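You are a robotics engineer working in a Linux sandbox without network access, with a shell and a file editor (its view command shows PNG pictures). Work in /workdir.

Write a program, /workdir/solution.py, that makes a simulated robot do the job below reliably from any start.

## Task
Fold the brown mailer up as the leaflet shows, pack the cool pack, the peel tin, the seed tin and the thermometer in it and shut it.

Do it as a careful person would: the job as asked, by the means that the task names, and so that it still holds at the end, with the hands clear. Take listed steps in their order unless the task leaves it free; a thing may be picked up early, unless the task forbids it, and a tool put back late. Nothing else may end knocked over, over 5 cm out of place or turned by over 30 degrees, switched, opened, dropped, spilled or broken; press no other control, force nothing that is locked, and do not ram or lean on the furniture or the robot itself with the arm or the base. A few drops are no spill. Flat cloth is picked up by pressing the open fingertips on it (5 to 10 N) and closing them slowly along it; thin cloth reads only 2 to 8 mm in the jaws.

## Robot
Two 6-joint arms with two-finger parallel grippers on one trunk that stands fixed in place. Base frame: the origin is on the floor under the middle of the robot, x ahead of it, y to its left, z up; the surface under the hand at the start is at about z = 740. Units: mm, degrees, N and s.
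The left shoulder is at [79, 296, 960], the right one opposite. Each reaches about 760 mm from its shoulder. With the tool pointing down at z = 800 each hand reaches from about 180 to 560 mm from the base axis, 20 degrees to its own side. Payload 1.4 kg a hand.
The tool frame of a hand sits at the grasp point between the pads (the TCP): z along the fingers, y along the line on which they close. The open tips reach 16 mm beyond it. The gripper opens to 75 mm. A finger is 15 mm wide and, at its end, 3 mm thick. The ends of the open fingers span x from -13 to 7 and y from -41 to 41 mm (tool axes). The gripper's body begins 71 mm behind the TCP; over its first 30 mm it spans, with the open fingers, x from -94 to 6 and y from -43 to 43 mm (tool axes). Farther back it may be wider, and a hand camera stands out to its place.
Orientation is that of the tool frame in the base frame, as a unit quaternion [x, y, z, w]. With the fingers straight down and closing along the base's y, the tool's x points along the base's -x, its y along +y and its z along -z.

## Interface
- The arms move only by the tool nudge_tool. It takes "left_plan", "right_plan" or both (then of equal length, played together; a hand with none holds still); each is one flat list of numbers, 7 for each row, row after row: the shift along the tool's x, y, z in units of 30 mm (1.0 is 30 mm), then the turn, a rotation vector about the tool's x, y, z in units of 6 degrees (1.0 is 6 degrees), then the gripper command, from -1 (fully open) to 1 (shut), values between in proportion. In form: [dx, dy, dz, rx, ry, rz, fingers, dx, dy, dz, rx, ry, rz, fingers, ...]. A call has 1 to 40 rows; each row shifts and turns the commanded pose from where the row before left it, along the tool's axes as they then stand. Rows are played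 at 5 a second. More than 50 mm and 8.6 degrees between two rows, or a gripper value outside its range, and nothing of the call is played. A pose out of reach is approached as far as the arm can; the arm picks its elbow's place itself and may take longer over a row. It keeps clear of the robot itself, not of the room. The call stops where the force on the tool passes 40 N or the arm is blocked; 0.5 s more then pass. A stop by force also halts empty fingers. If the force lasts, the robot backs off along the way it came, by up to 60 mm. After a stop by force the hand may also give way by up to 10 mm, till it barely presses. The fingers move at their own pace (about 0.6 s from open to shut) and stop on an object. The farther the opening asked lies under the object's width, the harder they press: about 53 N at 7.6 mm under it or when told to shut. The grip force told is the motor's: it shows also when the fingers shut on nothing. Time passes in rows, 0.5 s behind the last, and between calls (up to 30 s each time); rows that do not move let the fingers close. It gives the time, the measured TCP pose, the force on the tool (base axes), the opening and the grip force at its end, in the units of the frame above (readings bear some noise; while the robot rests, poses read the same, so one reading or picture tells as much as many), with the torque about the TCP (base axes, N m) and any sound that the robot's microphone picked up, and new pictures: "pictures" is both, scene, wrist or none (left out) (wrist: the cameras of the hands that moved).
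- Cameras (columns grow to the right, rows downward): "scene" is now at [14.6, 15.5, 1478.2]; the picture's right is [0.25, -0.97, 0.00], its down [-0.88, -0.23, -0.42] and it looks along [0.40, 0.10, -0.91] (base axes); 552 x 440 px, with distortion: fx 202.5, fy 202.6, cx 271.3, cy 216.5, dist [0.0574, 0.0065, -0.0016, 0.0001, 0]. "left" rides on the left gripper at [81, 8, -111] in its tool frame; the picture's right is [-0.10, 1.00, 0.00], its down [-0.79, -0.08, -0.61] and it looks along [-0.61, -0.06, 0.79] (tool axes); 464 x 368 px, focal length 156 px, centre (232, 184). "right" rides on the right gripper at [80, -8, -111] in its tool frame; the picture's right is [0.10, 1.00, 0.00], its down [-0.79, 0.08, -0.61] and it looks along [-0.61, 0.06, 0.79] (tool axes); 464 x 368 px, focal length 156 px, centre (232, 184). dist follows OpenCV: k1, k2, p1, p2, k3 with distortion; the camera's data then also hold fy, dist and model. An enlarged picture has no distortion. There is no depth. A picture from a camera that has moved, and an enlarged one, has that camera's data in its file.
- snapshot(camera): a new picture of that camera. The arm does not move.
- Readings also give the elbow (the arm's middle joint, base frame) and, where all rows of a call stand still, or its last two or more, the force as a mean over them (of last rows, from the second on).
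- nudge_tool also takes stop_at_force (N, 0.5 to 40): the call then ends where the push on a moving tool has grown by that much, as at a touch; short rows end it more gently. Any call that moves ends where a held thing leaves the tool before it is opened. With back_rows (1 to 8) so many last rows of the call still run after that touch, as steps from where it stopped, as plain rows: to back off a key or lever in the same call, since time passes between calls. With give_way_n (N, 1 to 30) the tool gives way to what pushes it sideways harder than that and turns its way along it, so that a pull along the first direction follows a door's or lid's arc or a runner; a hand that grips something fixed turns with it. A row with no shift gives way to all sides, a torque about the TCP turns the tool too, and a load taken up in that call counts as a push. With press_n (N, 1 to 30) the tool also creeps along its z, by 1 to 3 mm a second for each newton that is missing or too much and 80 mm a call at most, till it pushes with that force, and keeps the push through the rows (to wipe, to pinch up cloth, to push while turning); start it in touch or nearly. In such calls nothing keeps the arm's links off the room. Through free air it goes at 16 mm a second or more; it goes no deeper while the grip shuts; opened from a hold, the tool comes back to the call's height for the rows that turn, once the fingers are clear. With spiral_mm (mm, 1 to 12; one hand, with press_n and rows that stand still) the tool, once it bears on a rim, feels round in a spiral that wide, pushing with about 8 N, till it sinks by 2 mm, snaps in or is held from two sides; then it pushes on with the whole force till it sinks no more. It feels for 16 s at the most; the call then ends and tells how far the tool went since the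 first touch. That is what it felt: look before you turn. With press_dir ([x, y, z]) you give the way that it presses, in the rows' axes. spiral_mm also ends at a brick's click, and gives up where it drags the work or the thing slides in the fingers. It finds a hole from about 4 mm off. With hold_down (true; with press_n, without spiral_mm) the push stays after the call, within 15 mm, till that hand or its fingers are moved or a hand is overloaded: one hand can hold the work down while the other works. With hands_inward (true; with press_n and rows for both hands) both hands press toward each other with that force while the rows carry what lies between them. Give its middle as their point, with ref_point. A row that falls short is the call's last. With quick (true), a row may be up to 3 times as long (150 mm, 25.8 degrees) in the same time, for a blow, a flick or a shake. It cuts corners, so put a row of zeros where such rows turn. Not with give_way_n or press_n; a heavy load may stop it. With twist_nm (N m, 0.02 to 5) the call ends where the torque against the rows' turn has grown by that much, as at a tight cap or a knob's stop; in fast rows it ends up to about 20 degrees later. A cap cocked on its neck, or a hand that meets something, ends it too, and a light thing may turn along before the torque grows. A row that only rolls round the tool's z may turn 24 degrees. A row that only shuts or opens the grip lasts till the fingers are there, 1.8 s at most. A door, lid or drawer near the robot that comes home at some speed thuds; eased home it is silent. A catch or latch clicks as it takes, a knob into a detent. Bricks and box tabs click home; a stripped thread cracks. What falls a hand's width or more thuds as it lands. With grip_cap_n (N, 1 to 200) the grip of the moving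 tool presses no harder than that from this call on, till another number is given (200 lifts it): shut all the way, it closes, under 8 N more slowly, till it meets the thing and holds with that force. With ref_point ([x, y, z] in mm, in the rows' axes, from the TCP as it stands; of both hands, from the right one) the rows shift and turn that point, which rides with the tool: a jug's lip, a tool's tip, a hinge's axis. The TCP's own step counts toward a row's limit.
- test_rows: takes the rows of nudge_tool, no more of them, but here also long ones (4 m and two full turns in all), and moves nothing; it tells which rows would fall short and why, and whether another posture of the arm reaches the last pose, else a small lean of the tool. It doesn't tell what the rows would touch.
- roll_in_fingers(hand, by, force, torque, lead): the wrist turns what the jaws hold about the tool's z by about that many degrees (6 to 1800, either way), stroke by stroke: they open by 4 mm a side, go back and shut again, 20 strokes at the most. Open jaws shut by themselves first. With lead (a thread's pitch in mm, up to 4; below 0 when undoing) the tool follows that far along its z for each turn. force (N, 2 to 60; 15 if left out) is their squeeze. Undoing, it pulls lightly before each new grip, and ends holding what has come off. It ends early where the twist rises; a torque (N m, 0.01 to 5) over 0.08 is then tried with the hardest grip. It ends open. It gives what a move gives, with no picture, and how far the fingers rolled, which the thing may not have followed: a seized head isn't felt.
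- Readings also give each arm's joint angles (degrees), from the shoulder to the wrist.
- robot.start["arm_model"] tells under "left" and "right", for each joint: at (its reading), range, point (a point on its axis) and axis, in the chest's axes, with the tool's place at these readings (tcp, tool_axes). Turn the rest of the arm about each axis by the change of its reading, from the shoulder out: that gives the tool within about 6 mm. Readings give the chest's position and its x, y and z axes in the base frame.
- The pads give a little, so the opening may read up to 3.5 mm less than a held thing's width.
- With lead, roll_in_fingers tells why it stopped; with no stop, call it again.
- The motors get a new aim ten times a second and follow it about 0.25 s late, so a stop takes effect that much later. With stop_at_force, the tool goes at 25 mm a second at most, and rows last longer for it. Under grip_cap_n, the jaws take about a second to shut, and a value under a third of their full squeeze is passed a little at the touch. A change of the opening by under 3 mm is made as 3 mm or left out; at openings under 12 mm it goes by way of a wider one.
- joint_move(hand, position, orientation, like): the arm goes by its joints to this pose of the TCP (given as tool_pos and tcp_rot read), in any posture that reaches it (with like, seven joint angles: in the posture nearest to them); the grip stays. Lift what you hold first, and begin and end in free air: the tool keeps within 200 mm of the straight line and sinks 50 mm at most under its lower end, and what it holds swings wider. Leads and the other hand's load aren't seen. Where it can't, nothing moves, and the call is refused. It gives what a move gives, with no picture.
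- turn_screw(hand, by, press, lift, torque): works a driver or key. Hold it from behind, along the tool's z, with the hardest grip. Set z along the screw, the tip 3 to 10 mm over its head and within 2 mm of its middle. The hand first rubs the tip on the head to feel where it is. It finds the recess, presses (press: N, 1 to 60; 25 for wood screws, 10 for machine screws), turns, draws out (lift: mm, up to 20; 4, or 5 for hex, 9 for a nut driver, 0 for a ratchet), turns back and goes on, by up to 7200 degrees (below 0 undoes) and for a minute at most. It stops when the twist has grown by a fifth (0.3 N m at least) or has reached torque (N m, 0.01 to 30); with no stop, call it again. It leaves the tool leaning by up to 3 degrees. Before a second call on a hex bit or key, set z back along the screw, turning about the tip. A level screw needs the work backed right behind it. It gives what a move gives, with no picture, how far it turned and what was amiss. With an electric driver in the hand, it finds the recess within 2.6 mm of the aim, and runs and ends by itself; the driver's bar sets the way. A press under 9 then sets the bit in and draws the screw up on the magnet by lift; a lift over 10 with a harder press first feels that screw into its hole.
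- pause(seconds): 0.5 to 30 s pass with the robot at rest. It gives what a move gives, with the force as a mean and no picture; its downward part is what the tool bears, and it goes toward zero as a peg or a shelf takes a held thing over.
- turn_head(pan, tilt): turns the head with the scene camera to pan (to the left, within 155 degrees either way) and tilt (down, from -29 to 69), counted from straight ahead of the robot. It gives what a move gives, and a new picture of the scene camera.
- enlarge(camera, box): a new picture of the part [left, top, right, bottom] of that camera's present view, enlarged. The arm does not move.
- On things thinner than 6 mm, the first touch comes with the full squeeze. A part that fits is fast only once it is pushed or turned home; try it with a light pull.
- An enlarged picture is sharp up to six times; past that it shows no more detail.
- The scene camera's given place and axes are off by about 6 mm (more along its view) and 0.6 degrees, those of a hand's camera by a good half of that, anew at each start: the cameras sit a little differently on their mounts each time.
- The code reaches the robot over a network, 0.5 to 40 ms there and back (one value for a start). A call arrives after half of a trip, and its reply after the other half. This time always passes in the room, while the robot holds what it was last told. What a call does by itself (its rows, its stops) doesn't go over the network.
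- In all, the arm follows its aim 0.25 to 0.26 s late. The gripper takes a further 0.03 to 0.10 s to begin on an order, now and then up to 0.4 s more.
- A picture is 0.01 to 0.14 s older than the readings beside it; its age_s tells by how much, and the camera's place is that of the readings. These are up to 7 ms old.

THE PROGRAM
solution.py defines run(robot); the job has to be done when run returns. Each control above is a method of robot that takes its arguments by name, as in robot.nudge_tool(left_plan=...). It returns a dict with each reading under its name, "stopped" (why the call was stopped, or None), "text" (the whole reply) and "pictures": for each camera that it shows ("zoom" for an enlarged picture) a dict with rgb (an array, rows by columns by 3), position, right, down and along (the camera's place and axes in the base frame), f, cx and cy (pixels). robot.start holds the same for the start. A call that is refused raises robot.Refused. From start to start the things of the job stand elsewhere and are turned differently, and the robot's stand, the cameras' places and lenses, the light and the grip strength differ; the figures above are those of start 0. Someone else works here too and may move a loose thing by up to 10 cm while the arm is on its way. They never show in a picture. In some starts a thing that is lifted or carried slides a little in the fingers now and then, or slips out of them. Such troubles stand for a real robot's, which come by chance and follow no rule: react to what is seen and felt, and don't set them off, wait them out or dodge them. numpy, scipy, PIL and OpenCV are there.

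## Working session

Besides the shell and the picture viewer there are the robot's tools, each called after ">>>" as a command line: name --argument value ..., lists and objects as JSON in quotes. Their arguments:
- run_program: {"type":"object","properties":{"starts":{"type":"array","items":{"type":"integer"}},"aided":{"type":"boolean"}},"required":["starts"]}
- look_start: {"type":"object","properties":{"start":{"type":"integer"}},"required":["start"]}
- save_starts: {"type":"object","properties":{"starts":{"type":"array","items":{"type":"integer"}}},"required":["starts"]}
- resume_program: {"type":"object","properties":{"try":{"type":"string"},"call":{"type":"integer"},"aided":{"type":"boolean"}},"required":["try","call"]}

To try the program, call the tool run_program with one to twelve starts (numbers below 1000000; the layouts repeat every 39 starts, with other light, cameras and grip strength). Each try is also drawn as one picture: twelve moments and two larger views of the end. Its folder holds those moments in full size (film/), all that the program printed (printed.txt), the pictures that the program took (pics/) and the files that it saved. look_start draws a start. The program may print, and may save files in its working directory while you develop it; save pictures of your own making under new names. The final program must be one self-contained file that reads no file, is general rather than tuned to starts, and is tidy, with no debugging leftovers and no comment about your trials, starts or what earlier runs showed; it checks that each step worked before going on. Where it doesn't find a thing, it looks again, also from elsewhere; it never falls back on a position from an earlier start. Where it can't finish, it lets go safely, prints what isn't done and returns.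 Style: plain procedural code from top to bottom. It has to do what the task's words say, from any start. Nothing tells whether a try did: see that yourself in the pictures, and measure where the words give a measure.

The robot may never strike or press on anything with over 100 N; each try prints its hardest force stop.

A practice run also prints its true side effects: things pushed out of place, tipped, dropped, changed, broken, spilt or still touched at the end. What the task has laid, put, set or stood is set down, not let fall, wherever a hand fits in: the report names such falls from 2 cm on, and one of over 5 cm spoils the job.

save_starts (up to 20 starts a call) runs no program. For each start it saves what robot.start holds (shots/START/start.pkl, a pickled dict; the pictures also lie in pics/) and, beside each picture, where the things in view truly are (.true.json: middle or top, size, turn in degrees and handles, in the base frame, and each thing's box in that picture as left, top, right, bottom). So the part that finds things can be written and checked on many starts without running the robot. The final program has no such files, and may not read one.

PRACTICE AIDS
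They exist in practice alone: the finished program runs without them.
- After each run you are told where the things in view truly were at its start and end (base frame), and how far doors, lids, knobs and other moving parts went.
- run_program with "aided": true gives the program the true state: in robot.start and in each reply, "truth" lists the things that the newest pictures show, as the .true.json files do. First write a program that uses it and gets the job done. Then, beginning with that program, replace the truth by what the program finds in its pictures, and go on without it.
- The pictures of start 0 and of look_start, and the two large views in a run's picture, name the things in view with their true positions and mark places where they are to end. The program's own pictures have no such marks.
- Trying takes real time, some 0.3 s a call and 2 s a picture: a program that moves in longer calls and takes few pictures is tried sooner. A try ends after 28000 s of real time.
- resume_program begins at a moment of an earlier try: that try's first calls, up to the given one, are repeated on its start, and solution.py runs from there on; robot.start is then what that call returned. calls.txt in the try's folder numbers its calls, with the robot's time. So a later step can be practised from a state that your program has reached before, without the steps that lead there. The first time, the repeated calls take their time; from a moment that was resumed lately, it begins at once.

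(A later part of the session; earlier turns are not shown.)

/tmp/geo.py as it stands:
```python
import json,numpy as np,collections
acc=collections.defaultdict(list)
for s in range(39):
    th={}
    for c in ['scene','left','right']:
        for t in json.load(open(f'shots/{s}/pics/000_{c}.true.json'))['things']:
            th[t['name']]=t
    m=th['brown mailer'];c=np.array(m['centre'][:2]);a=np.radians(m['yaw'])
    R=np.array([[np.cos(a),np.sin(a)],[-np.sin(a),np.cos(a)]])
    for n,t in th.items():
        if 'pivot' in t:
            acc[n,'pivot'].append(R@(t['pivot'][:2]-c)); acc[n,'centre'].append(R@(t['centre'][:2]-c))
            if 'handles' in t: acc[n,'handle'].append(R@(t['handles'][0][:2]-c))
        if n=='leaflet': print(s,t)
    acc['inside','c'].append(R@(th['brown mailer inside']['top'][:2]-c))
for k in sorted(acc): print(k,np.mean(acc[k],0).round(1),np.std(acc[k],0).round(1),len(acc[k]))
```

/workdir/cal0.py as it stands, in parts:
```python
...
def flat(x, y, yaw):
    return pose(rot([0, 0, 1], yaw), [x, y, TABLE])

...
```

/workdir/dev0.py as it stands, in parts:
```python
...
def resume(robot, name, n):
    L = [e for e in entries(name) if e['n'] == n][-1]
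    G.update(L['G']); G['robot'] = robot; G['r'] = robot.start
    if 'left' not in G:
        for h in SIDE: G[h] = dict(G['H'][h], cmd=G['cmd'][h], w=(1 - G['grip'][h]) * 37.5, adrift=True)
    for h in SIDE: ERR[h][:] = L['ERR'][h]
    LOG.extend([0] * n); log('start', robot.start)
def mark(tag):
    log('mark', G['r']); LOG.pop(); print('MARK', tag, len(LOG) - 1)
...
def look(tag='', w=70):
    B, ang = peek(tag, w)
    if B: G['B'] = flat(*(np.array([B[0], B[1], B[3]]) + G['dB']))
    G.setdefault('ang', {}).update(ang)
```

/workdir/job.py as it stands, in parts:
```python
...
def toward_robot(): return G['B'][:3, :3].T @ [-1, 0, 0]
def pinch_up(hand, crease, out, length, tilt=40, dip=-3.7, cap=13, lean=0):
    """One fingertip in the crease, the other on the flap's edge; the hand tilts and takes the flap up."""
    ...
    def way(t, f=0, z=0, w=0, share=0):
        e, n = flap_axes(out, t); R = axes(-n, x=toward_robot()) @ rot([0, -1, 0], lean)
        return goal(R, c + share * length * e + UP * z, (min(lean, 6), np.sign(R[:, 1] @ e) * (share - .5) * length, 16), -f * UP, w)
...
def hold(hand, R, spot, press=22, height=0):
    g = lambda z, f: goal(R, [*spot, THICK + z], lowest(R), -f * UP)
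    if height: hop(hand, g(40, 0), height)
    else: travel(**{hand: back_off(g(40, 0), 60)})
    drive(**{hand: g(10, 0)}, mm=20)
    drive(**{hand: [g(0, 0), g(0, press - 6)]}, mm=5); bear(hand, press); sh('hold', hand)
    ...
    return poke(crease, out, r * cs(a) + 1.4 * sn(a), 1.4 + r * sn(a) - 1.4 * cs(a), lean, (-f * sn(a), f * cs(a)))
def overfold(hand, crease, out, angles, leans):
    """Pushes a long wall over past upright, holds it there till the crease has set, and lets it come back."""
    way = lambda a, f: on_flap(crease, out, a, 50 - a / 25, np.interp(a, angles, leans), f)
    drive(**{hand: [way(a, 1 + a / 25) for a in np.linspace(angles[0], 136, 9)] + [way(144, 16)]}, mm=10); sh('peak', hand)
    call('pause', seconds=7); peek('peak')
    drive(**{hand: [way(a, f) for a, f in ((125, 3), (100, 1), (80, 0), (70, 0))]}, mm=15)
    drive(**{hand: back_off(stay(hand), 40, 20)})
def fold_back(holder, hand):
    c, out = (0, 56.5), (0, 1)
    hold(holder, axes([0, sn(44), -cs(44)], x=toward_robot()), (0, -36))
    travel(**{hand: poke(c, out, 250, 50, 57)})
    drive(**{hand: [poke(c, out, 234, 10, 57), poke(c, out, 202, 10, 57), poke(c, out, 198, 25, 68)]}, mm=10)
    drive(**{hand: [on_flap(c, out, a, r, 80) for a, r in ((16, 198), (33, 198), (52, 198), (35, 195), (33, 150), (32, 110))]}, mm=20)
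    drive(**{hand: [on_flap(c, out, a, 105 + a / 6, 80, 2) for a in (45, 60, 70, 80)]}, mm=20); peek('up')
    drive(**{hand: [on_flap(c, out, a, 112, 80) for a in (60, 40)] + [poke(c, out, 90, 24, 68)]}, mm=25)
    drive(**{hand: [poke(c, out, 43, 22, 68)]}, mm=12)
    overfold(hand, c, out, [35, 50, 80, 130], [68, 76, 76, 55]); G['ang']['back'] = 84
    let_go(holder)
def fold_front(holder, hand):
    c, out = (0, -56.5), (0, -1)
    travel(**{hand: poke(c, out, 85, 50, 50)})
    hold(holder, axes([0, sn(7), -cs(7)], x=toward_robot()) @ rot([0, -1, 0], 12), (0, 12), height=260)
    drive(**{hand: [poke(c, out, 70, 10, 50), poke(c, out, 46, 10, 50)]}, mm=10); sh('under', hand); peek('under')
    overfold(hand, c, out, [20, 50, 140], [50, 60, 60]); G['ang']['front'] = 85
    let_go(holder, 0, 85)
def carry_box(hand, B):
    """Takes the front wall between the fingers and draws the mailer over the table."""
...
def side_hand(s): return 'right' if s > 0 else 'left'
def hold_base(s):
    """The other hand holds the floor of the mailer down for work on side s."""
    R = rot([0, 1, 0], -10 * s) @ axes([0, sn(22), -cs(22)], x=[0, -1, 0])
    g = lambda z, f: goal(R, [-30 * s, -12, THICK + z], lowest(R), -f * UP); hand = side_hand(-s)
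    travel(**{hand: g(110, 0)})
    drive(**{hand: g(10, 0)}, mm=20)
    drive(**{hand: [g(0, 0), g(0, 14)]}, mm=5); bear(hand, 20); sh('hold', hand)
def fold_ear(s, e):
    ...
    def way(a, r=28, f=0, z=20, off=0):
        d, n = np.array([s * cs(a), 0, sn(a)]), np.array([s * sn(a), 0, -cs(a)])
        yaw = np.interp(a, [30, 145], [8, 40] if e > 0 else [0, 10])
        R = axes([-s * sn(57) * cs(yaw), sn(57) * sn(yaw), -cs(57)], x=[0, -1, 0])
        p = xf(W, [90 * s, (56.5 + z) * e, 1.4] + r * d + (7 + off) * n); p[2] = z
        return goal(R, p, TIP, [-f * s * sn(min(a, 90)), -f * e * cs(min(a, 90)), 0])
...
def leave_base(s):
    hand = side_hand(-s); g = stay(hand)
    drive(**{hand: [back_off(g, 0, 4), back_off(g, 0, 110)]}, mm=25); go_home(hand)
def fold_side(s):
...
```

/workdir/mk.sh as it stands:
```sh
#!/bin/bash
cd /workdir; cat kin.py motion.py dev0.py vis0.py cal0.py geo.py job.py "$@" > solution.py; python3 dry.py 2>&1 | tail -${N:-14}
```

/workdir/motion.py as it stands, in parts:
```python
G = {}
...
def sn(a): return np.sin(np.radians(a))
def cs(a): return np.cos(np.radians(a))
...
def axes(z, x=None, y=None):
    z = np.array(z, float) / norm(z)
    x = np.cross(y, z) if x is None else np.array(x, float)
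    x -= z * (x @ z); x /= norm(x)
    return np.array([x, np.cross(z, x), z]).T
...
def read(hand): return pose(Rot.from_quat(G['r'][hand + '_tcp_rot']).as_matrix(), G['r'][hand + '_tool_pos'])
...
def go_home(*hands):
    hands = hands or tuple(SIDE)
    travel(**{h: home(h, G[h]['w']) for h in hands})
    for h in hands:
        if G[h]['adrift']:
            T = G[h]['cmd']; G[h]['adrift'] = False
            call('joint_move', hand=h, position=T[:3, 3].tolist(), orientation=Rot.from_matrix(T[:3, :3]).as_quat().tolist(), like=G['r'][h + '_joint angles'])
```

```bash
cd /workdir; cat geo.py; cat kin.py
```

```text
from scipy.spatial import ConvexHull
def mirror(P): return [(-u, v) for u, v in P][::-1]
def flipv(P): return [(u, -v) for u, v in P][::-1]
EAR = [(90, 60), (138, 60), (141.7, 63.3), (141.7, 96.3), (117, 110.5), (90, 112.3)]
WING = [(82.2, 117.5), (93, 120), (104, 126.5), (117, 141), (131, 163.5), (131, 200.5), (82.2, 217.5)]
TUCK = [(77.2, 224), (77.2, 254.5), (75.5, 263), (70.8, 270), (63.6, 274.8), (55.2, 276.5)]
def rect(u0, u1, v0, v1): return [(u0, v0), (u1, v0), (u1, v1), (u0, v1)]
# name: parent, point on the crease, way out from it, outline in the flat blank
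PANELS = {'base': (None, None, None, rect(-93.2, 93.2, -56.5, 56.5)),
          'front': ('base', (0, -56.5), (0, -1), rect(-90, 90, -114.5, -56.5)),
          'back': ('base', (0, 56.5), (0, 1), rect(-90, 90, 56.5, 114.4)),
          'lid': ('back', (0, 114.4), (0, 1), rect(-82.2, 82.2, 114.4, 224)),
          'tuck': ('lid', (0, 224), (0, 1), TUCK + mirror(TUCK))}
for s, n in ((1, 'R'), (-1, 'L')):
    m = (lambda P: P) if s > 0 else mirror
    PANELS['fear' + n] = ('front', (90 * s, 0), (s, 0), m(flipv(EAR)))
    PANELS['bear' + n] = ('back', (90 * s, 0), (s, 0), m(EAR))
    PANELS['outer' + n] = ('base', (93.2 * s, 0), (s, 0), m(rect(93.2, 151.3, -57.7, 57.7)))
    PANELS['top' + n] = ('outer' + n, (151.3 * s, 0), (s, 0), m(rect(151.3, 158.1, -54.5, 54.5)))
    PANELS['inner' + n] = ('top' + n, (158.1 * s, 0), (s, 0), m([(158.1, -54.2), (213.5, -51), (213.5, 51), (158.1, 54.2)]))
    PANELS['wing' + n] = ('lid', (82.2 * s, 0), (s, 0), m(WING))
def frames(ang):
    F = {'base': np.eye(4)}
    for n, (par, c, d, _) in PANELS.items():
        if par:
            R = rot([d[1], -d[0], 0], ang.get(n, 0)); c = np.array([*c, 1.4])
            F[n] = F[par] @ pose(R, c - R @ c)
    return F
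class Hull:
    def __init__(s, V, step=6):
        s.V = np.array(V, float); h = ConvexHull(s.V); s.E = np.unique(h.equations.round(6), axis=0); s.tri = h.simplices
        ed = set()
        for i, t in enumerate(h.simplices):
            for k in range(3):
                if abs(h.equations[i, :3] @ h.equations[h.neighbors[i, k], :3]) < .9999: ed.add(tuple(sorted(np.delete(t, k))))
        s.edges = list(ed); s.N = h.equations[:, :3]
        s.P = np.concatenate([np.linspace(s.V[a], s.V[b], 2 + int(np.linalg.norm(s.V[a] - s.V[b]) / step)) for a, b in ed])
    def dist(s, X): return (X @ s.E[:, :3].T + s.E[:, 3]).max(1)
def block(x0, x1, y0, y1, z0, z1): return [(x, y, z) for x in (x0, x1) for y in (y0, y1) for z in (z0, z1)]
def drum(c, ax, r, a, b, n=10):
    ax = np.array(ax, float); ax /= np.linalg.norm(ax); e = np.cross(ax, [.3, .5, .81]); e /= np.linalg.norm(e); f = np.cross(ax, e)
    return [np.array(c) + ax * t + r * (e * np.cos(k * 2 * np.pi / n) + f * np.sin(k * 2 * np.pi / n)) for t in (a, b) for k in range(n)]
FSEC = [(16, -6, 3), (0, -15, 5.5), (-20, -38, 10), (-33, -50, 16), (-56, -92, 28)]
FING = [[Hull([(x, s * y, z) for z, x0, t in FSEC[i:i + 2] for x in (x0, 6.5) for y in (0, t)], 4) for i in range(4)] for s in (-1, 1)]
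BODY = [Hull(block(-94, 6, -43, 43, -101, -56)), Hull(drum((-44, 0, 0), (0, 0, 1), 32, -200, -101)), Hull(block(67, 97, -22, 22, -130, -96)), Hull(block(0, 70, -8, 8, -128, -108))]
PH = {n: Hull([(u, v, z) for u, v in p[3] for z in (0, 2.8)], 4) for n, p in PANELS.items()}
def hand_parts(T, w):
    out = [(f'fing{i}', h, T @ pose(np.eye(3), [0, s * w / 2, 0])) for s, hs in zip((-1, 1), FING) for i, h in enumerate(hs)]
    return out + [(n, h, T) for n, h in zip(('body', 'motor', 'cam', 'rod'), BODY)]
def arm_parts(hand, T):
    q = ik(hand, T)[0]; _, P, A = fk(hand, q, True); out = []
    a5 = (P[4] - P[5]) / 39.5; up = P[3] - P[5]; up /= np.linalg.norm(up)
    for n, a, b, r in (('upper', P[1], P[2], 42), ('fore', P[2], P[3], 36)):
        out.append((n, Hull(drum(a, b - a, r, -r * .8, np.linalg.norm(b - a) + r * .5, 8), 15), np.eye(4)))
    out.append(('j4', Hull(drum(P[3], A[3], 33, -38, 38, 10), 12), np.eye(4)))
    out.append(('j5', Hull(drum(P[5], a5, 31, 30, 92, 10), 12), np.eye(4)))
    out.append(('link', Hull(drum(P[3], A[3], 30, -35, 35, 8) + drum(P[5], a5, 30, 30, 42, 8), 12), np.eye(4)))
    return out
def box_parts(B, ang): return [(n, PH[n], B @ F) for n, F in frames(ang).items()]
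def clearance(A, B):
    out = {}
    for n, h, T in A:
        for m, g, S in B:
            D = np.linalg.inv(S) @ T
            d = min(g.dist(xf(D, h.P)).min(), h.dist(xf(np.linalg.inv(D), g.P)).min())
            out[n, m] = min(d, out.get((n, m), 1e9))
    return out
def closest(A, B, k=3, lim=1e9):
    c = sorted(clearance(A, B).items(), key=lambda t: t[1])[:k]
    return ' '.join(f'{a}/{b}:{d:.0f}' for (a, b), d in c if d < lim)
def render(groups, B, views=((0, 89.9), (0, 5), (90, 5), (40, 30)), size=420, scale=.85, centre=(0, 20, 70)):
    ims = []; Bi = np.linalg.inv(B)
    for az, el in views:
        R = (rot([0, 0, 1], az) @ rot([1, 0, 0], 90 - el)); im = np.full((size, size, 3), 255, 'u1'); zb = np.full((size, size), -1e9)
        for parts, col in groups:
            for n, h, T in parts:
                V = (xf(Bi @ T, h.V) - centre) @ R; N = h.N @ (Bi @ T)[:3, :3].T @ R
                Q = np.c_[size / 2 + V[:, 0] * scale, size / 2 - V[:, 1] * scale]
                for t, nn in zip(h.tri, N):
                    if nn[2] < .02: continue
                    m = np.zeros((size, size), 'u1'); cv2.fillConvexPoly(m, np.round(Q[t] * 16).astype('i4'), 1, shift=4); ys, xs = np.nonzero(m)
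                    z = np.clip(V[t[0], 2] - (nn[0] * (xs - Q[t[0], 0]) - nn[1] * (ys - Q[t[0], 1])) / scale / nn[2], V[t, 2].min(), V[t, 2].max()); ok = z > zb[ys, xs]
                    zb[ys[ok], xs[ok]] = z[ok]; im[ys[ok], xs[ok]] = np.array(col) * (.65 + .35 * (nn @ [.4, .5, .77]))
        ims.append(im)
    return np.hstack(ims)
def mind(A, B): return min(clearance(A, B).values())
import numpy as np
from scipy.spatial.transform import Rotation as Rot

SIDE = {'left': 1.0, 'right': -1.0}
LIMITS = np.array([[-148, 173], [-88, 118], [2, 175], [-88, 88], [2, 178], [-118, 118]], float)

def rot(axis, deg):
    axis = np.asarray(axis, float)
    return Rot.from_rotvec(axis / np.linalg.norm(axis) * np.radians(deg)).as_matrix()

def pose(R, p):
    T = np.eye(4); T[:3, :3] = R; T[:3, 3] = p
    return T

def chain(hand):
    s = SIDE[hand]
    P = np.array([[60, 300 * s, 919], [80, 300 * s, 960], [80, 300 * s, 1224], [20, 300 * s, 1469], [-19.5, 300 * s, 1543], [20, 300 * s, 1543]], float)
    A = np.array([[0, 0, -s], [0, 1, 0], [0, 1, 0], [0, 1, 0], [-s, 0, 0], [0, 1, 0]], float)
    return P, A, pose([[1, 0, 0], [0, 0, -s], [0, s, 0]], [64, 133.7 * s, 1543])

def fk(hand, q, full=False):
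    P, A, T0 = chain(hand)
    T = np.eye(4); pts = []; axs = []
    for j in range(6):
        pts.append(T[:3, :3] @ P[j] + T[:3, 3]); axs.append(T[:3, :3] @ A[j])
        R = rot(A[j], q[j]); T = T @ pose(R, P[j] - R @ P[j])
    return (T @ T0, np.array(pts), np.array(axs)) if full else T @ T0

def ik(hand, T):
    """Joint angles (elbow up) and their least distance from a limit; that is negative out of reach."""
    s = SIDE[hand]
    x, z = T[:3, 0], T[:3, 2]
    W = T[:3, 3] - 166.3 * z - 44 * x - [60, 300 * s, 960]
    az = np.arctan2(W[1], W[0])
    e = np.array([np.cos(az), np.sin(az), 0]); n = np.array([-e[1], e[0], 0])
    pitch = np.arctan2(z @ e, z[2]) % (2 * np.pi)
    q5 = np.degrees(np.arccos(np.clip(-s * (z @ n), -1, 1)))
    r = W @ e - 20 - 74 * np.sin(pitch); h = W[2] - 74 * np.cos(pitch)
    d = np.hypot(r, h); a, b = 264.0, np.hypot(245, 60)
    c = (d * d - a * a - b * b) / (2 * a * b)
    bend = np.arccos(np.clip(c, -1, 1))
    q2 = np.arctan2(r, h) - np.arctan2(b * np.sin(bend), a + b * np.cos(bend))
    q3 = bend + np.arctan2(60, 245)
    a5 = e * np.cos(pitch) - np.array([0, 0, np.sin(pitch)])
    q6 = np.degrees(np.arctan2(-s * (np.cross(a5, x) @ z), a5 @ x))
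    q = np.array([-s * np.degrees(az), np.degrees(q2), np.degrees(q3), np.degrees(pitch - q2 - q3), q5, q6])
    margin = min((q - LIMITS[:, 0]).min(), (LIMITS[:, 1] - q).min(), (a + b - d) / 2)
    return q, margin
```

```bash
cd /workdir; python3 - <<'E'
s=open('job.py').read()
s=s.replace("hold(holder, axes([0, sn(44), -cs(44)], x=toward_robot()), (0, -36))","hold(holder, axes([0, sn(20), -cs(20)], x=toward_robot()), (45 * toward_robot()[0].round() * -1, -15))")
s=s.replace("""    c, out = (0, 56.5), (0, 1)
    hold(holder""","""    c, out = (-22 * toward_robot()[0].round(), 56.5), (0, 1)
    hold(holder""")
s=s.replace("def overfold(hand, crease, out, angles, leans):","def overfold(hand, crease, out, angles, leans, most=16):").replace("[way(144, 16)]","[way(144, most)]")
s=s.replace("[68, 76, 76, 55]); G","[68, 76, 76, 55], 22); G")
open('job.py','w').write(s)
E
cat > e9.py <<'E'
def run(robot):
    resume(robot,'043',85);look();G['ang'].update(front=21,back=0)
    fold_back('right','left');look();mark('back')
    fold_front('left','right');look();mark('front')
    go_home('right');carry_box('left',flat(365,0,-90));look();go_home();look();mark('turned')
    for s in (1,-1):
        hold_base(s);fold_ear(s,1);fold_ear(s,-1);go_home(side_hand(s));leave_base(s);look();mark('ears')
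    for s in (1,-1):
        pinch_up(side_hand(s),(158.1*s,-10),(s,0),55.4,32,lean=20);go_home(side_hand(s));look();mark('pinch')
    hold_base(1);fold_side(1)
E
cat dry.py; N=40 ./mk.sh e9.py; cat runs/043_start24/calls.txt | sed -n 80,90p
```

```text
import sys,os,glob,pickle,re,io,contextlib
src=open('/workdir/solution.py').read(); os.chdir('/workdir/tmp'); S={}; exec(src.replace("pickle.dump(d, open('log.pkl', 'ab'))","pass"),S)
import numpy as np
Rot=S['Rot']; G=S['G']
m=re.search(r"resume\(robot, ?'(\d+)', ?(\d+)\)",src.split('def run(')[-1])
if not m: sys.exit()
LL=[e for e in S['entries'](m[1]) if 0<=e['n']<=int(m[2])]
L=[e for e in LL if 'left_tool_pos' in e][-1]; g=LL[-1]['G']
class R:
    class Refused(Exception): pass
    def __init__(s):
        s.start=s.r={k:v for k,v in L.items() if k not in('G','ERR','cmd','pics','kind','n','args','truth')}; s.T={h:(g[h]['cmd'] if h in g else g['cmd'][h]).copy() for h in S['SIDE']}; s.n=int(m[2]); s.r['pictures']={}
    def out(s):
        s.n+=1; s.r=dict(s.r,stopped=None,text='time')
        for h,T in s.T.items():
            T=S['to_read'](h,G[h]['T']); s.r[h+'_tool_pos']=T[:3,3].tolist(); s.r[h+'_tcp_rot']=Rot.from_matrix(T[:3,:3]).as_quat().tolist(); s.r[h+'_contact_force']=-G[h]['F']*1.35
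        return s.r
    def nudge_tool(s,**k):
        s.r=dict(s.r); worst={}; n=max(len(k.get(h+'_plan',[])) for h in s.T)//7; near=(99,)
        for i in range(n):
            for h in s.T:
                if h+'_plan' not in k: continue
                r=np.array(k[h+'_plan'][7*i:7*i+7])
                if np.linalg.norm(r[:3])*30>50 or np.linalg.norm(r[3:6])*6>8.6: print('!! row too long',s.n+1,r,file=sys.stderr)
                s.T[h]=s.T[h]@S['pose'](Rot.from_rotvec(np.radians(r[3:6]*6)).as_matrix(),r[:3]*30); s.r[h+'_grip_width']=(1-r[6])*37.5 if k.get('grip_cap_n',200)>100 and not (r[6]==1 and s.r[h+'_grip_width']==55) else 55
                mg=S['room'](h,s.T[h])
                if mg<worst.get(h,(2,))[0]: worst[h]=(round(mg),S['ik'](h,s.T[h])[0].round().tolist())
            if i%3==0 or i==n-1:
                P={h:S['hand_parts'](S['to_true'](h,s.T[h]),s.r[h+'_grip_width']) for h in s.T}
                if np.linalg.norm(s.T['left'][:3,3]-s.T['right'][:3,3])<330:
                    c=S['clearance'](*[P[h]+S['arm_parts'](h,s.T[h])[1:] for h in P]); a=min(c,key=c.get); near=min(near,(round(c[a]),a,i))
                for h in P:
                    if h+'_plan' in k:
                        c=S['clearance']((P[h] if G.get('free') else P[h][8:])+S['arm_parts'](h,s.T[h])[1:],S['box_parts'](G['B'],G.get('ang',{}))); a=min(c,key=c.get)
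                        if c[a]<worst.get(h+'box',(6,))[0]: worst[h+'box']=(round(c[a]),a,i)
                    z=min((S['xf'](T,hh.V)[:,2].min()-740,nm) for nm,hh,T in P[h] if nm[:4]!='fing')
                    if z[0]<5 and h+'_plan' in k: worst[h+'low']=(round(z[0]),z[1])
        if near[0]<10: worst['hands']=near
        if worst: print('!!',s.n+1,worst,file=sys.stderr)
        return s.out()
    def __getattr__(s,a): return lambda **k: s.out()
S['DRY']=True
o=io.StringIO()
with contextlib.redirect_stdout(o if len(sys.argv)<2 else sys.stdout): r=R(); S['run'](r)
print('dry run ok, calls',r.n)
!! 95 {'leftbox': (2, ('body', 'tuck'), 5), 'leftlow': (4, 'body')}
!! 96 {'leftbox': (-1, ('body', 'wingR'), 3), 'leftlow': (2, 'body')}
!! 111 {'rightbox': (-6, ('body', 'front'), 18), 'hands': (8, ('body', 'fing0'), 12)}
!! 114 {'rightbox': (4, ('body', 'front'), 0)}
!! 122 {'leftbox': (-24, ('motor', 'tuck'), 21)}
!! 123 {'leftbox': (-23, ('motor', 'tuck'), 0)}
!! 124 {'leftbox': (-16, ('motor', 'tuck'), 0)}
!! 134 {'rightbox': (-4, ('body', 'wingR'), 3)}
!! 137 {'rightbox': (0, ('body', 'wingR'), 0)}
!! 139 {'right': (1, [-4.0, 29.0, 141.0, 15.0, 30.0, -6.0])}
!! 153 {'rightbox': (-2, ('body', 'fearR'), 3)}
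!! 157 {'leftbox': (-4, ('body', 'wingL'), 3)}
!! 160 {'leftbox': (0, ('body', 'wingL'), 0)}
!! 162 {'left': (-1, [-4.0, 30.0, 140.0, 17.0, 32.0, -5.0])}
!! 163 {'left': (1, [-3.0, 32.0, 141.0, 11.0, 32.0, -1.0])}
!! 171 {'rightbox': (3, ('body', 'fearR'), 0)}
!! 179 {'rightbox': (5, ('body', 'fearR'), 2)}
!! 182 {'rightbox': (6, ('body', 'wingR'), 4)}
!! 192 {'leftbox': (5, ('body', 'fearL'), 2)}
!! 195 {'leftbox': (5, ('j5', 'tuck'), 0)}
!! 202 {'leftbox': (-2, ('body', 'fearL'), 3)}
!! 212 {'hands': (6, ('j5', 'j5'), 6)}
!! 214 {'hands': (6, ('j5', 'j5'), 0)}
dry run ok, calls 222
80 145.4 s pause
81 145.4 s enlarge
82 147.2 s nudge_tool
83 148.1 s nudge_tool
84 149.1 s nudge_tool
85 149.1 s enlarge
86 151.1 s nudge_tool
87 152.7 s nudge_tool
88 154.0 s nudge_tool
89 154.8 s nudge_tool
90 158.0 s nudge_tool
```

>>> resume_program --try "043_start24" --call 85 --aided true

```text
start 24: the program ran to its end; ended at 394 s after 144 calls; force stops 0; side effects: post box is still touched; picture: runs/045_start24/film.png
truly, at the start (base frame, mm): brown mailer middle [415.0, -8.0, 741.0], turned -72.0 degrees; cool pack middle [483.0, 480.0, 749.0], turned -146.0 degrees; brown mailer inside top [419.0, -6.0, 743.0], turned -72.0 degrees; peel tin middle [507.0, 230.0, 749.0], turned -20.0 degrees; seed tin middle [605.0, -152.0, 749.0], turned -138.0 degrees; thermometer middle [508.0, -346.0, 748.0], turned -20.0 degrees; brown mailer right front ear middle [372.0, -143.0, 741.0], turned to -0.0 degrees (shut 90.0, open 0.0); brown mailer left inner wall middle [357.0, 170.0, 741.0], turned to 0.0 degrees (shut 90.0, open 0.0); brown mailer right inner wall middle [474.0, -185.0, 741.0], turned to 0.0 degrees (shut 90.0, open 0.0); brown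 mailer right wall top middle [464.0, -155.0, 741.0], turned to 0.0 degrees (shut 90.0, open 0.0); brown mailer left wall top middle [367.0, 139.0, 741.0], turned to 0.0 degrees (shut 90.0, open 0.0); brown mailer right outer wall middle [454.0, -124.0, 741.0], turned to -0.0 degrees (shut 90.0, open 0.0)
truly, at the end (base frame, mm): brown mailer middle [403.0, -33.0, 741.0], turned -105.0 degrees; cool pack middle [483.0, 480.0, 749.0], turned -146.0 degrees; brown mailer inside top [407.0, -34.0, 743.0], turned -105.0 degrees; peel tin middle [488.0, 257.0, 749.0], turned -55.0 degrees; seed tin middle [605.0, -152.0, 749.0], turned -138.0 degrees; thermometer middle [508.0, -346.0, 748.0], turned -20.0 degrees; brown mailer front wall middle [346.0, -17.0, 770.0], turned to 85.6 degrees (shut 90.0, open 0.0); brown mailer right front ear middle [342.0, -120.0, 771.0], turned to 66.7 degrees (shut 90.0, open 0.0); brown mailer back wall middle [466.0, -50.0, 769.0], turned to 71.8 degrees (shut 90.0, open 0.0); brown mailer right back ear middle [418.0, -133.0, 776.0], turned to 85.0 degrees (shut 90.0, open 0.0); brown mailer left front ear middle [348.0, 81.0, 767.0], turned to -77.7 degrees (shut 90.0, open 0.0); brown mailer left outer wall middle [435.0, 85.0, 742.0], turned to 0.2 degrees (shut 90.0, open 0.0); brown mailer right outer wall middle [370.0, -151.0, 742.0], turned to 0.0 degrees (shut 90.0, open 0.0); brown mailer right lid wing middle [479.0, -161.0, 842.0], turned to -1.1 degrees (shut 90.0, open 0.0); brown mailer right wall top middle [362.0, -182.0, 742.0], turned to -0.1 degrees (shut 90.0, open 0.0); brown mailer left wall top middle [444.0, 116.0, 742.0], turned to -1.2 degrees (shut 90.0, open 0.0)
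truly, parts that move: brown mailer right front ear turns from 90 (shut) to 0 (open) degrees: -0 at the start, -27.9 to 145 on the way, 66.7 at the end; brown mailer left inner wall turns from 90 (shut) to 0 (open) degrees: 0 at the start, 0 to 35.8 on the way, 12.6 at the end; brown mailer right inner wall turns from 90 (shut) to 0 (open) degrees: 0 at the start, -0.1 to 1 on the way, 0.1 at the end; brown mailer right wall top turns from 90 (shut) to 0 (open) degrees: 0 at the start, -0.8 to 0.1 on the way, -0.1 at the end; brown mailer left wall top turns from 90 (shut) to 0 (open) degrees: 0 at the start, -1.2 to 0.6 on the way, -1.2 at the end; brown mailer right outer wall turns from 90 (shut) to 0 (open) degrees: -0 at the start, -0.1 to 0.9 on the way, 0 at the end; brown mailer tuck flap turns from 90 (shut) to 0 (open) degrees: 22.6 at the start, 18.6 to 23 on the way, 18.8 at the end; brown mailer lid turns from 90 (shut) to 0 (open) degrees: 0 at the start, -36.6 to 15.3 on the way, -16.8 at the end
-14.4] ff [4.5 0.  0. ] F [-6.9 -4.4  9.4] w 0.0
169 peak box (398.0, -9.0, 741.0, -104.0, 0) back:72 bearL:83 bearR:85 fearL:-140 fearR:83 front:83 lid:-17
171 rel box (405.0, -6.0, 741.0, -111.0, 0) back:72 bearL:83 bearR:85 fearL:-78 fearR:83 front:84 lid:-17
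176  box (402.0, -6.0, 741.0, -111.0, 0) bearR:85 fearL:-78 fearR:83
MARK ears 176
   shut 59.8 30.2
   tilt 7 42.9 25.7
   tilt 19.2 0.0 4.8
186 pinched box (403.0, -19.0, 742.0, -109.0, 0) back:72 bearL:82 bearR:85 fearR:83 front:84 lid:-17
191  box (399.0, -31.0, 742.0, -107.0, 0) bearR:85 fearL:-78 fearR:83
MARK pinch 191
   shut 60.1 20.5
   tilt 7 56.7 9.8
   tilt 19.2 55.4 22.6
   tilt 32 54.1 20.3
201 pinched box (400.0, -30.0, 742.0, -107.0, 0) back:72 bearL:82 fearL:-78 front:84 innerL:36
206  box (402.0, -33.0, 742.0, -105.0, 0) bearR:85 fearL:-78 fearR:83 innerL:13
MARK pinch 206
209 hold l [-32.4 -16.5  -0.1] miss [2.4 4.5 2.9] ff [  0.   0. -14.] F [-2.2 -2.8 22.7] w 0.0
211 under r [197.5 -17.5  11. ] miss [-0.3  3.5  0. ] ff [0. 0. 0.] F [1.6 0.2 3.2] w 0.0
212 under box (403.0, -33.0, 741.0, -105.0, 0) back:72 bearL:82 fearL:-78 fearR:83 front:84
213 up r [ 58.3 -16.   87.7] miss [0.3 2.  0.7] ff [-1.7 -0.  -2.3] F [ 2.3 -4.2  0.9] w 0.0
214 up box (403.0, -33.0, 741.0, -105.0, 0) back:72 bearL:82 bearR:85 fearL:-78 fearR:83 front:84
215 open r [ 52.6 -10.5  86.2] miss [ 2.  -3.5 -3.5] ff [-1.3  0.  -2.7] F [-0.7 -2.   6.9] w 59.3
216 open box (403.0, -33.0, 741.0, -105.0, 0) back:72 bearL:82 bearR:85 fearL:-78 fearR:73 front:92
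217 90 r [ 53.5 -13.4  63.3] miss [-3.4 -0.6  1.7] ff [ 0.1 -0.  -3. ] F [ 2.4 -2.1  2.5] w 53.3
218 90 box (403.0, -33.0, 741.0, -105.0, 0) back:72 bearL:82 bearR:85 fearL:-78 fearR:62 front:90
219 135 r [ 67.2 -16.4  33. ] miss [-7.6  2.4  3.7] ff [ 2.8 -0.  -2.8] F [ 3.4 -2.6  1.6] w 37.2
220 135 box (403.0, -33.0, 741.0, -105.0, 0) back:72 bearL:82 bearR:85 fearL:-78 fearR:56 front:86
221 160 r [ 76.2 -11.6  25.5] miss [-3.7 -2.4  0.7] ff [0. 0. 0.] F [-0.2 -0.5  2.7] w 22.4
222 160 box (403.0, -33.0, 741.0, -105.0, 0) back:72 bearL:82 bearR:85 fearL:-78 fearR:64 front:86
223 180 r [ 88.3 -11.5  20.3] miss [-3.3 -2.5  2. ] ff [0. 0. 0.] F [-3.7  2.2 -1.7] w 0.0
224 180 box (403.0, -33.0, 741.0, -105.0, 0) back:72 bearL:82 bearR:85 fearL:-78 fearR:65 front:86
227 rel box (403.0, -33.0, 741.0, -105.0, 0) back:72 bearL:82 bearR:85 fearL:-78 fearR:50 front:86
229 end box (403.0, -33.0, 741.0, -105.0, 0) back:72 bearL:82 bearR:85 fearL:-78 fearR:67 front:86
```

```bash
cd /workdir; head -60 runs/045_start24/printed.txt
```

```text
86  box (347.0, -55.0, 742.0, 0.0, 0) front:21 tuck:23
90 hold r [ 42.8 -16.   -1.1] miss [2.2 1.  1.8] ff [  0.   0. -16.] F [ 2.3 -4.  21.7] w 0.0
95 up box (347.0, -55.0, 741.0, 0.0, 0) back:71 front:21 lid:15 tuck:22
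98 peak l [19.6 16.3 32.8] miss [ 2.4  5.2 -4.3] ff [  0.  -12.9 -17.8] F [ 0.9 13.4 17.3] w 0.0
100 peak box (347.0, -55.0, 741.0, 0.0, 0) back:142 bearL:-16 bearR:-16 front:21 lid:-37 wingR:-6
104  box (347.0, -55.0, 741.0, 0.0, 0) back:80 bearR:-4 front:21 lid:-17 tuck:19
MARK back 104
109 hold l [-1.2 13.3  1.1] miss [ 1.2 -1.3  1.7] ff [  0.   0. -16.] F [-0.6  0.1 19.8] w 0.0
110 under r [  -2.  -103.4    9.1] miss [2.  0.9 0.9] ff [0. 0. 0.] F [ 3.6 -5.  -3.4] w 0.0
111 under box (348.0, -58.0, 741.0, -1.0, 0) back:78 bearL:-4 bearR:-4 front:23 lid:-16
112 peak r [ -3.3 -23.   26.8] miss [3.3 1.5 1.8] ff [  0.    9.4 -12.9] F [  1.1 -13.7  12.5] w 0.0
114 peak box (348.0, -55.0, 741.0, -1.0, 0) back:78 bearL:-4 bearR:-4 fearL:-28 fearR:-28 front:147 lid:-16
118  box (348.0, -55.0, 741.0, -1.0, 0) back:78 bearL:-4 bearR:-4 fearL:-12 fearR:-12 front:86 lid:-16 tuck:19
MARK front 118
   grip 2.1
126  box (366.0, 9.0, 741.0, -89.0, 0) back:74 bearL:-4 bearR:-4 fearL:-12 fearR:-12 front:86 lid:-16
128  box (366.0, 9.0, 741.0, -89.0, 0) bearL:-4 fearL:-12 fearR:-12
MARK turned 128
132 hold l [-32.3 -14.7   0.7] miss [2.3 2.7 3.8] ff [  0.   0. -14.] F [ 0.2 -0.1 18.4] w 0.0
135 100 box (367.0, 8.0, 741.0, -89.0, 0) back:80 bearR:96 fearL:-12 fearR:-12 front:86
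136 ear r [54.  28.7 23.1] miss [ 5.1  5.  -3.1] ff [-4.5 -0.   0. ] F [ 0.4  0.4 -3.4] w 0.0
138 peak box (367.0, 8.0, 741.0, -89.0, 0) back:72 bearL:-4 bearR:146 fearL:-12 fearR:-12 front:86
140 rel box (367.0, 8.0, 741.0, -89.0, 0) back:71 bearL:-4 bearR:86 fearL:-12 front:86
143 100 box (367.0, 10.0, 741.0, -89.0, 0) back:71 bearL:-4 bearR:86 fearL:-12 fearR:87 front:88
144 ear r [ 56.4 -30.   21.5] miss [ 2.7  1.5 -1.5] ff [-4.5  0.   0. ] F [ 0.5  3.6 -3.1] w 0.0
146 peak box (367.0, 10.0, 741.0, -89.0, 0) back:71 bearL:-4 bearR:86 fearL:-12 fearR:144 front:79
148 rel box (367.0, 10.0, 741.0, -89.0, 0) back:71 bearL:-4 bearR:86 fearL:-12 fearR:84 front:79
152  box (367.0, 10.0, 741.0, -89.0, 0) bearL:-4 fearL:-12 fearR:84
MARK ears 152
155 hold r [ 32.9 -14.3   0.9] miss [-2.9  2.3  1.9] ff [  0.   0. -14.] F [ 3.5 -5.  23.4] w 0.0
158 100 box (367.0, 10.0, 741.0, -89.0, 0) back:80 bearL:91 bearR:85 fearL:-12 fearR:84 front:79
159 ear l [-54.1  29.8  21.3] miss [-5.   5.5 -1.3] ff [ 4.5 -0.   0. ] F [-0.7  1.6 -1.7] w 0.0
161 peak box (368.0, 10.0, 741.0, -89.0, 0) back:72 bearL:142 bearR:85 fearL:-12 fearR:84 front:79
163 rel box (368.0, 10.0, 741.0, -89.0, 0) back:72 bearL:83 bearR:85 fearR:84 front:79
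UNREACHABLE 164 left [259.8 182.1 793.7] (array([ -5.3,  29.7, 140.7,  16.2,  33.2,  -7.8]), np.float64(31.24592022994591)) -0.7001675842493285
   NOTE 164 left hand out of reach, approached as far as the arm can: row 4 (row 4: the arm would meet the robot's body; short by 13.0 mm and 1.0 degrees)
   NOTE 165 left hand out of reach, approached as far as the arm can: row 1 (row 1: the arm would meet the robot's body; short by 9.0 mm and 1.0 degrees)
166 100 box (368.0, 10.0, 741.0, -89.0, 0) back:72 bearR:85 fearL:-12 fearR:84 front:79
167 ear l [-49.8 -53.2  34.4] miss [ -9.3  21.8 -14.4] ff [4.5 0.  0. ] F [-6.9 -4.4  9.4] w 0.0
169 peak box (398.0, -9.0, 741.0, -104.0, 0) back:72 bearL:83 bearR:85 fearL:-140 fearR:83 front:83 lid:-17
171 rel box (405.0, -6.0, 741.0, -111.0, 0) back:72 bearL:83 bearR:85 fearL:-78 fearR:83 front:84 lid:-17
176  box (402.0, -6.0, 741.0, -111.0, 0) bearR:85 fearL:-78 fearR:83
MARK ears 176
   shut 59.8 30.2
   tilt 7 42.9 25.7
   tilt 19.2 0.0 4.8
186 pinched box (403.0, -19.0, 742.0, -109.0, 0) back:72 bearL:82 bearR:85 fearR:83 front:84 lid:-17
191  box (399.0, -31.0, 742.0, -107.0, 0) bearR:85 fearL:-78 fearR:83
MARK pinch 191
   shut 60.1 20.5
   tilt 7 56.7 9.8
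   tilt 19.2 55.4 22.6
   tilt 32 54.1 20.3
201 pinched box (400.0, -30.0, 742.0, -107.0, 0) back:72 bearL:82 fearL:-78 front:84 innerL:36
206  box (402.0, -33.0, 742.0, -105.0, 0) bearR:85 fearL:-78 fearR:83 innerL:13
MARK pinch 206
209 hold l [-32.4 -16.5  -0.1] miss [2.4 4.5 2.9] ff [  0.   0. -14.] F [-2.2 -2.8 22.7] w 0.0
211 under r [197.5 -17.5  11. ] miss [-0.3  3.5  0. ] ff [0. 0. 0.] F [1.6 0.2 3.2] w 0.0
212 under box (403.0, -33.0, 741.0, -105.0, 0) back:72 bearL:82 fearL:-78 fearR:83 front:84
213 up r [ 58.3 -16.   87.7] miss [0.3 2.  0.7] ff [-1.7 -0.  -2.3] F [ 2.3 -4.2  0.9] w 0.0
```

View /workdir/runs/045_start24/film.png

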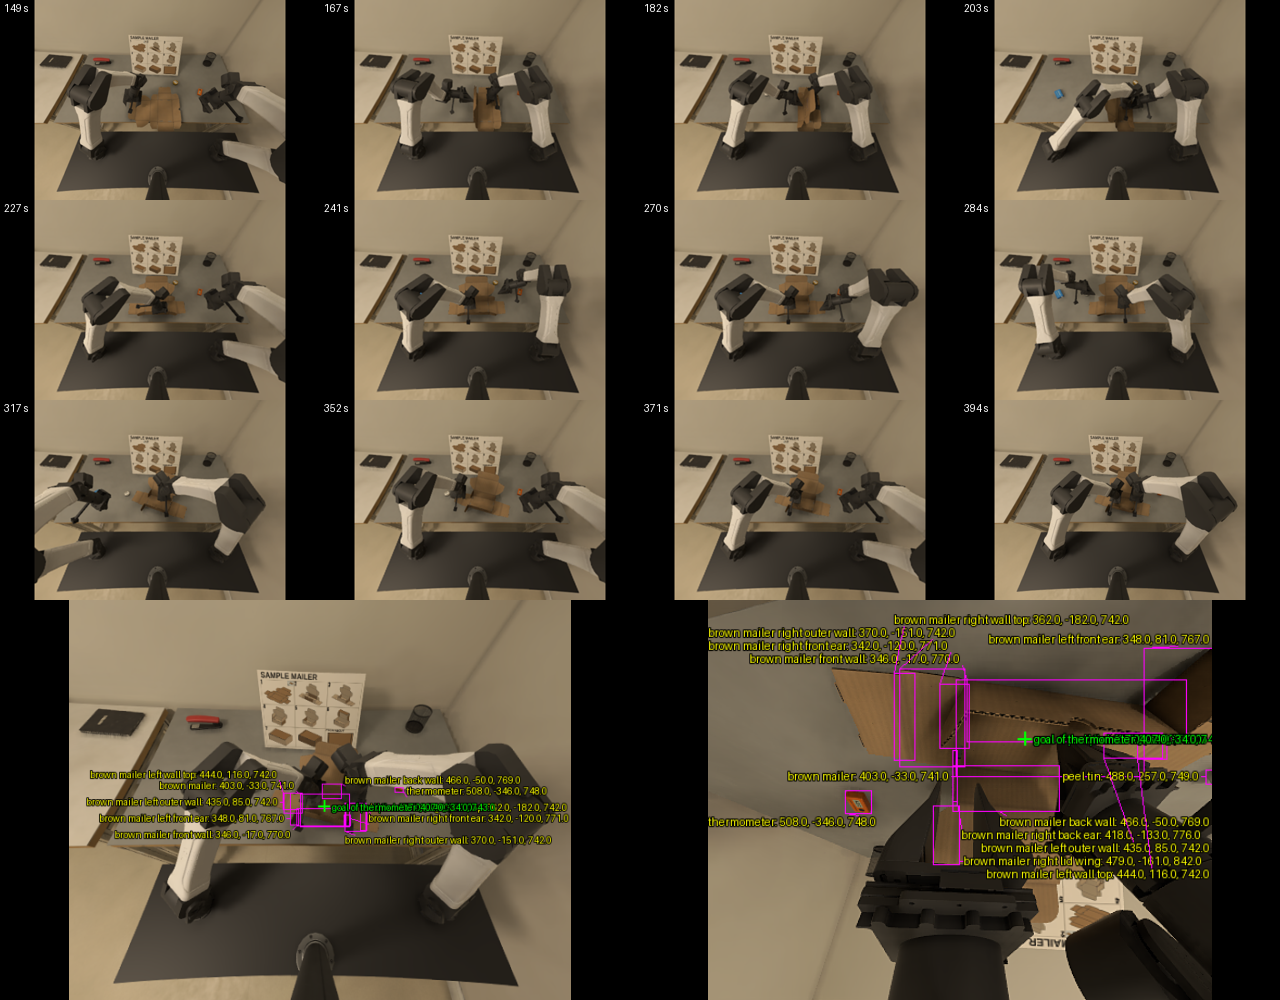

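```bash
cd /workdir; cat > e9.py <<'E'
def run(robot):
    resume(robot,'045',118);look()
    go_home('right');carry_box('left',flat(390,0,-90));look();go_home();look();mark('turned')
    for s in (1,-1):
        hold_base(s);fold_ear(s,1);fold_ear(s,-1);go_home(side_hand(s));leave_base(s);look();mark('ears')
    for s in (1,-1):
        pinch_up(side_hand(s),(158.1*s,-10),(s,0),55.4,32,lean=20);go_home(side_hand(s));look();mark('pinch')
    hold_base(1);fold_side(1)
E
N=40 ./mk.sh e9.py
```

```text
!! 124 {'leftbox': (-8, ('cam', 'wingL'), 15)}
!! 125 {'leftbox': (-2, ('rod', 'tuck'), 0)}
!! 126 {'leftbox': (-1, ('rod', 'tuck'), 0)}
!! 155 {'rightbox': (-2, ('body', 'fearR'), 3)}
!! 173 {'rightbox': (3, ('body', 'fearR'), 0)}
!! 181 {'rightbox': (4, ('body', 'fearR'), 2)}
!! 194 {'leftbox': (4, ('body', 'fearL'), 2)}
!! 204 {'leftbox': (-2, ('body', 'fearL'), 3)}
!! 214 {'hands': (8, ('j5', 'j5'), 6)}
!! 216 {'hands': (9, ('j5', 'j5'), 0)}
dry run ok, calls 224
```

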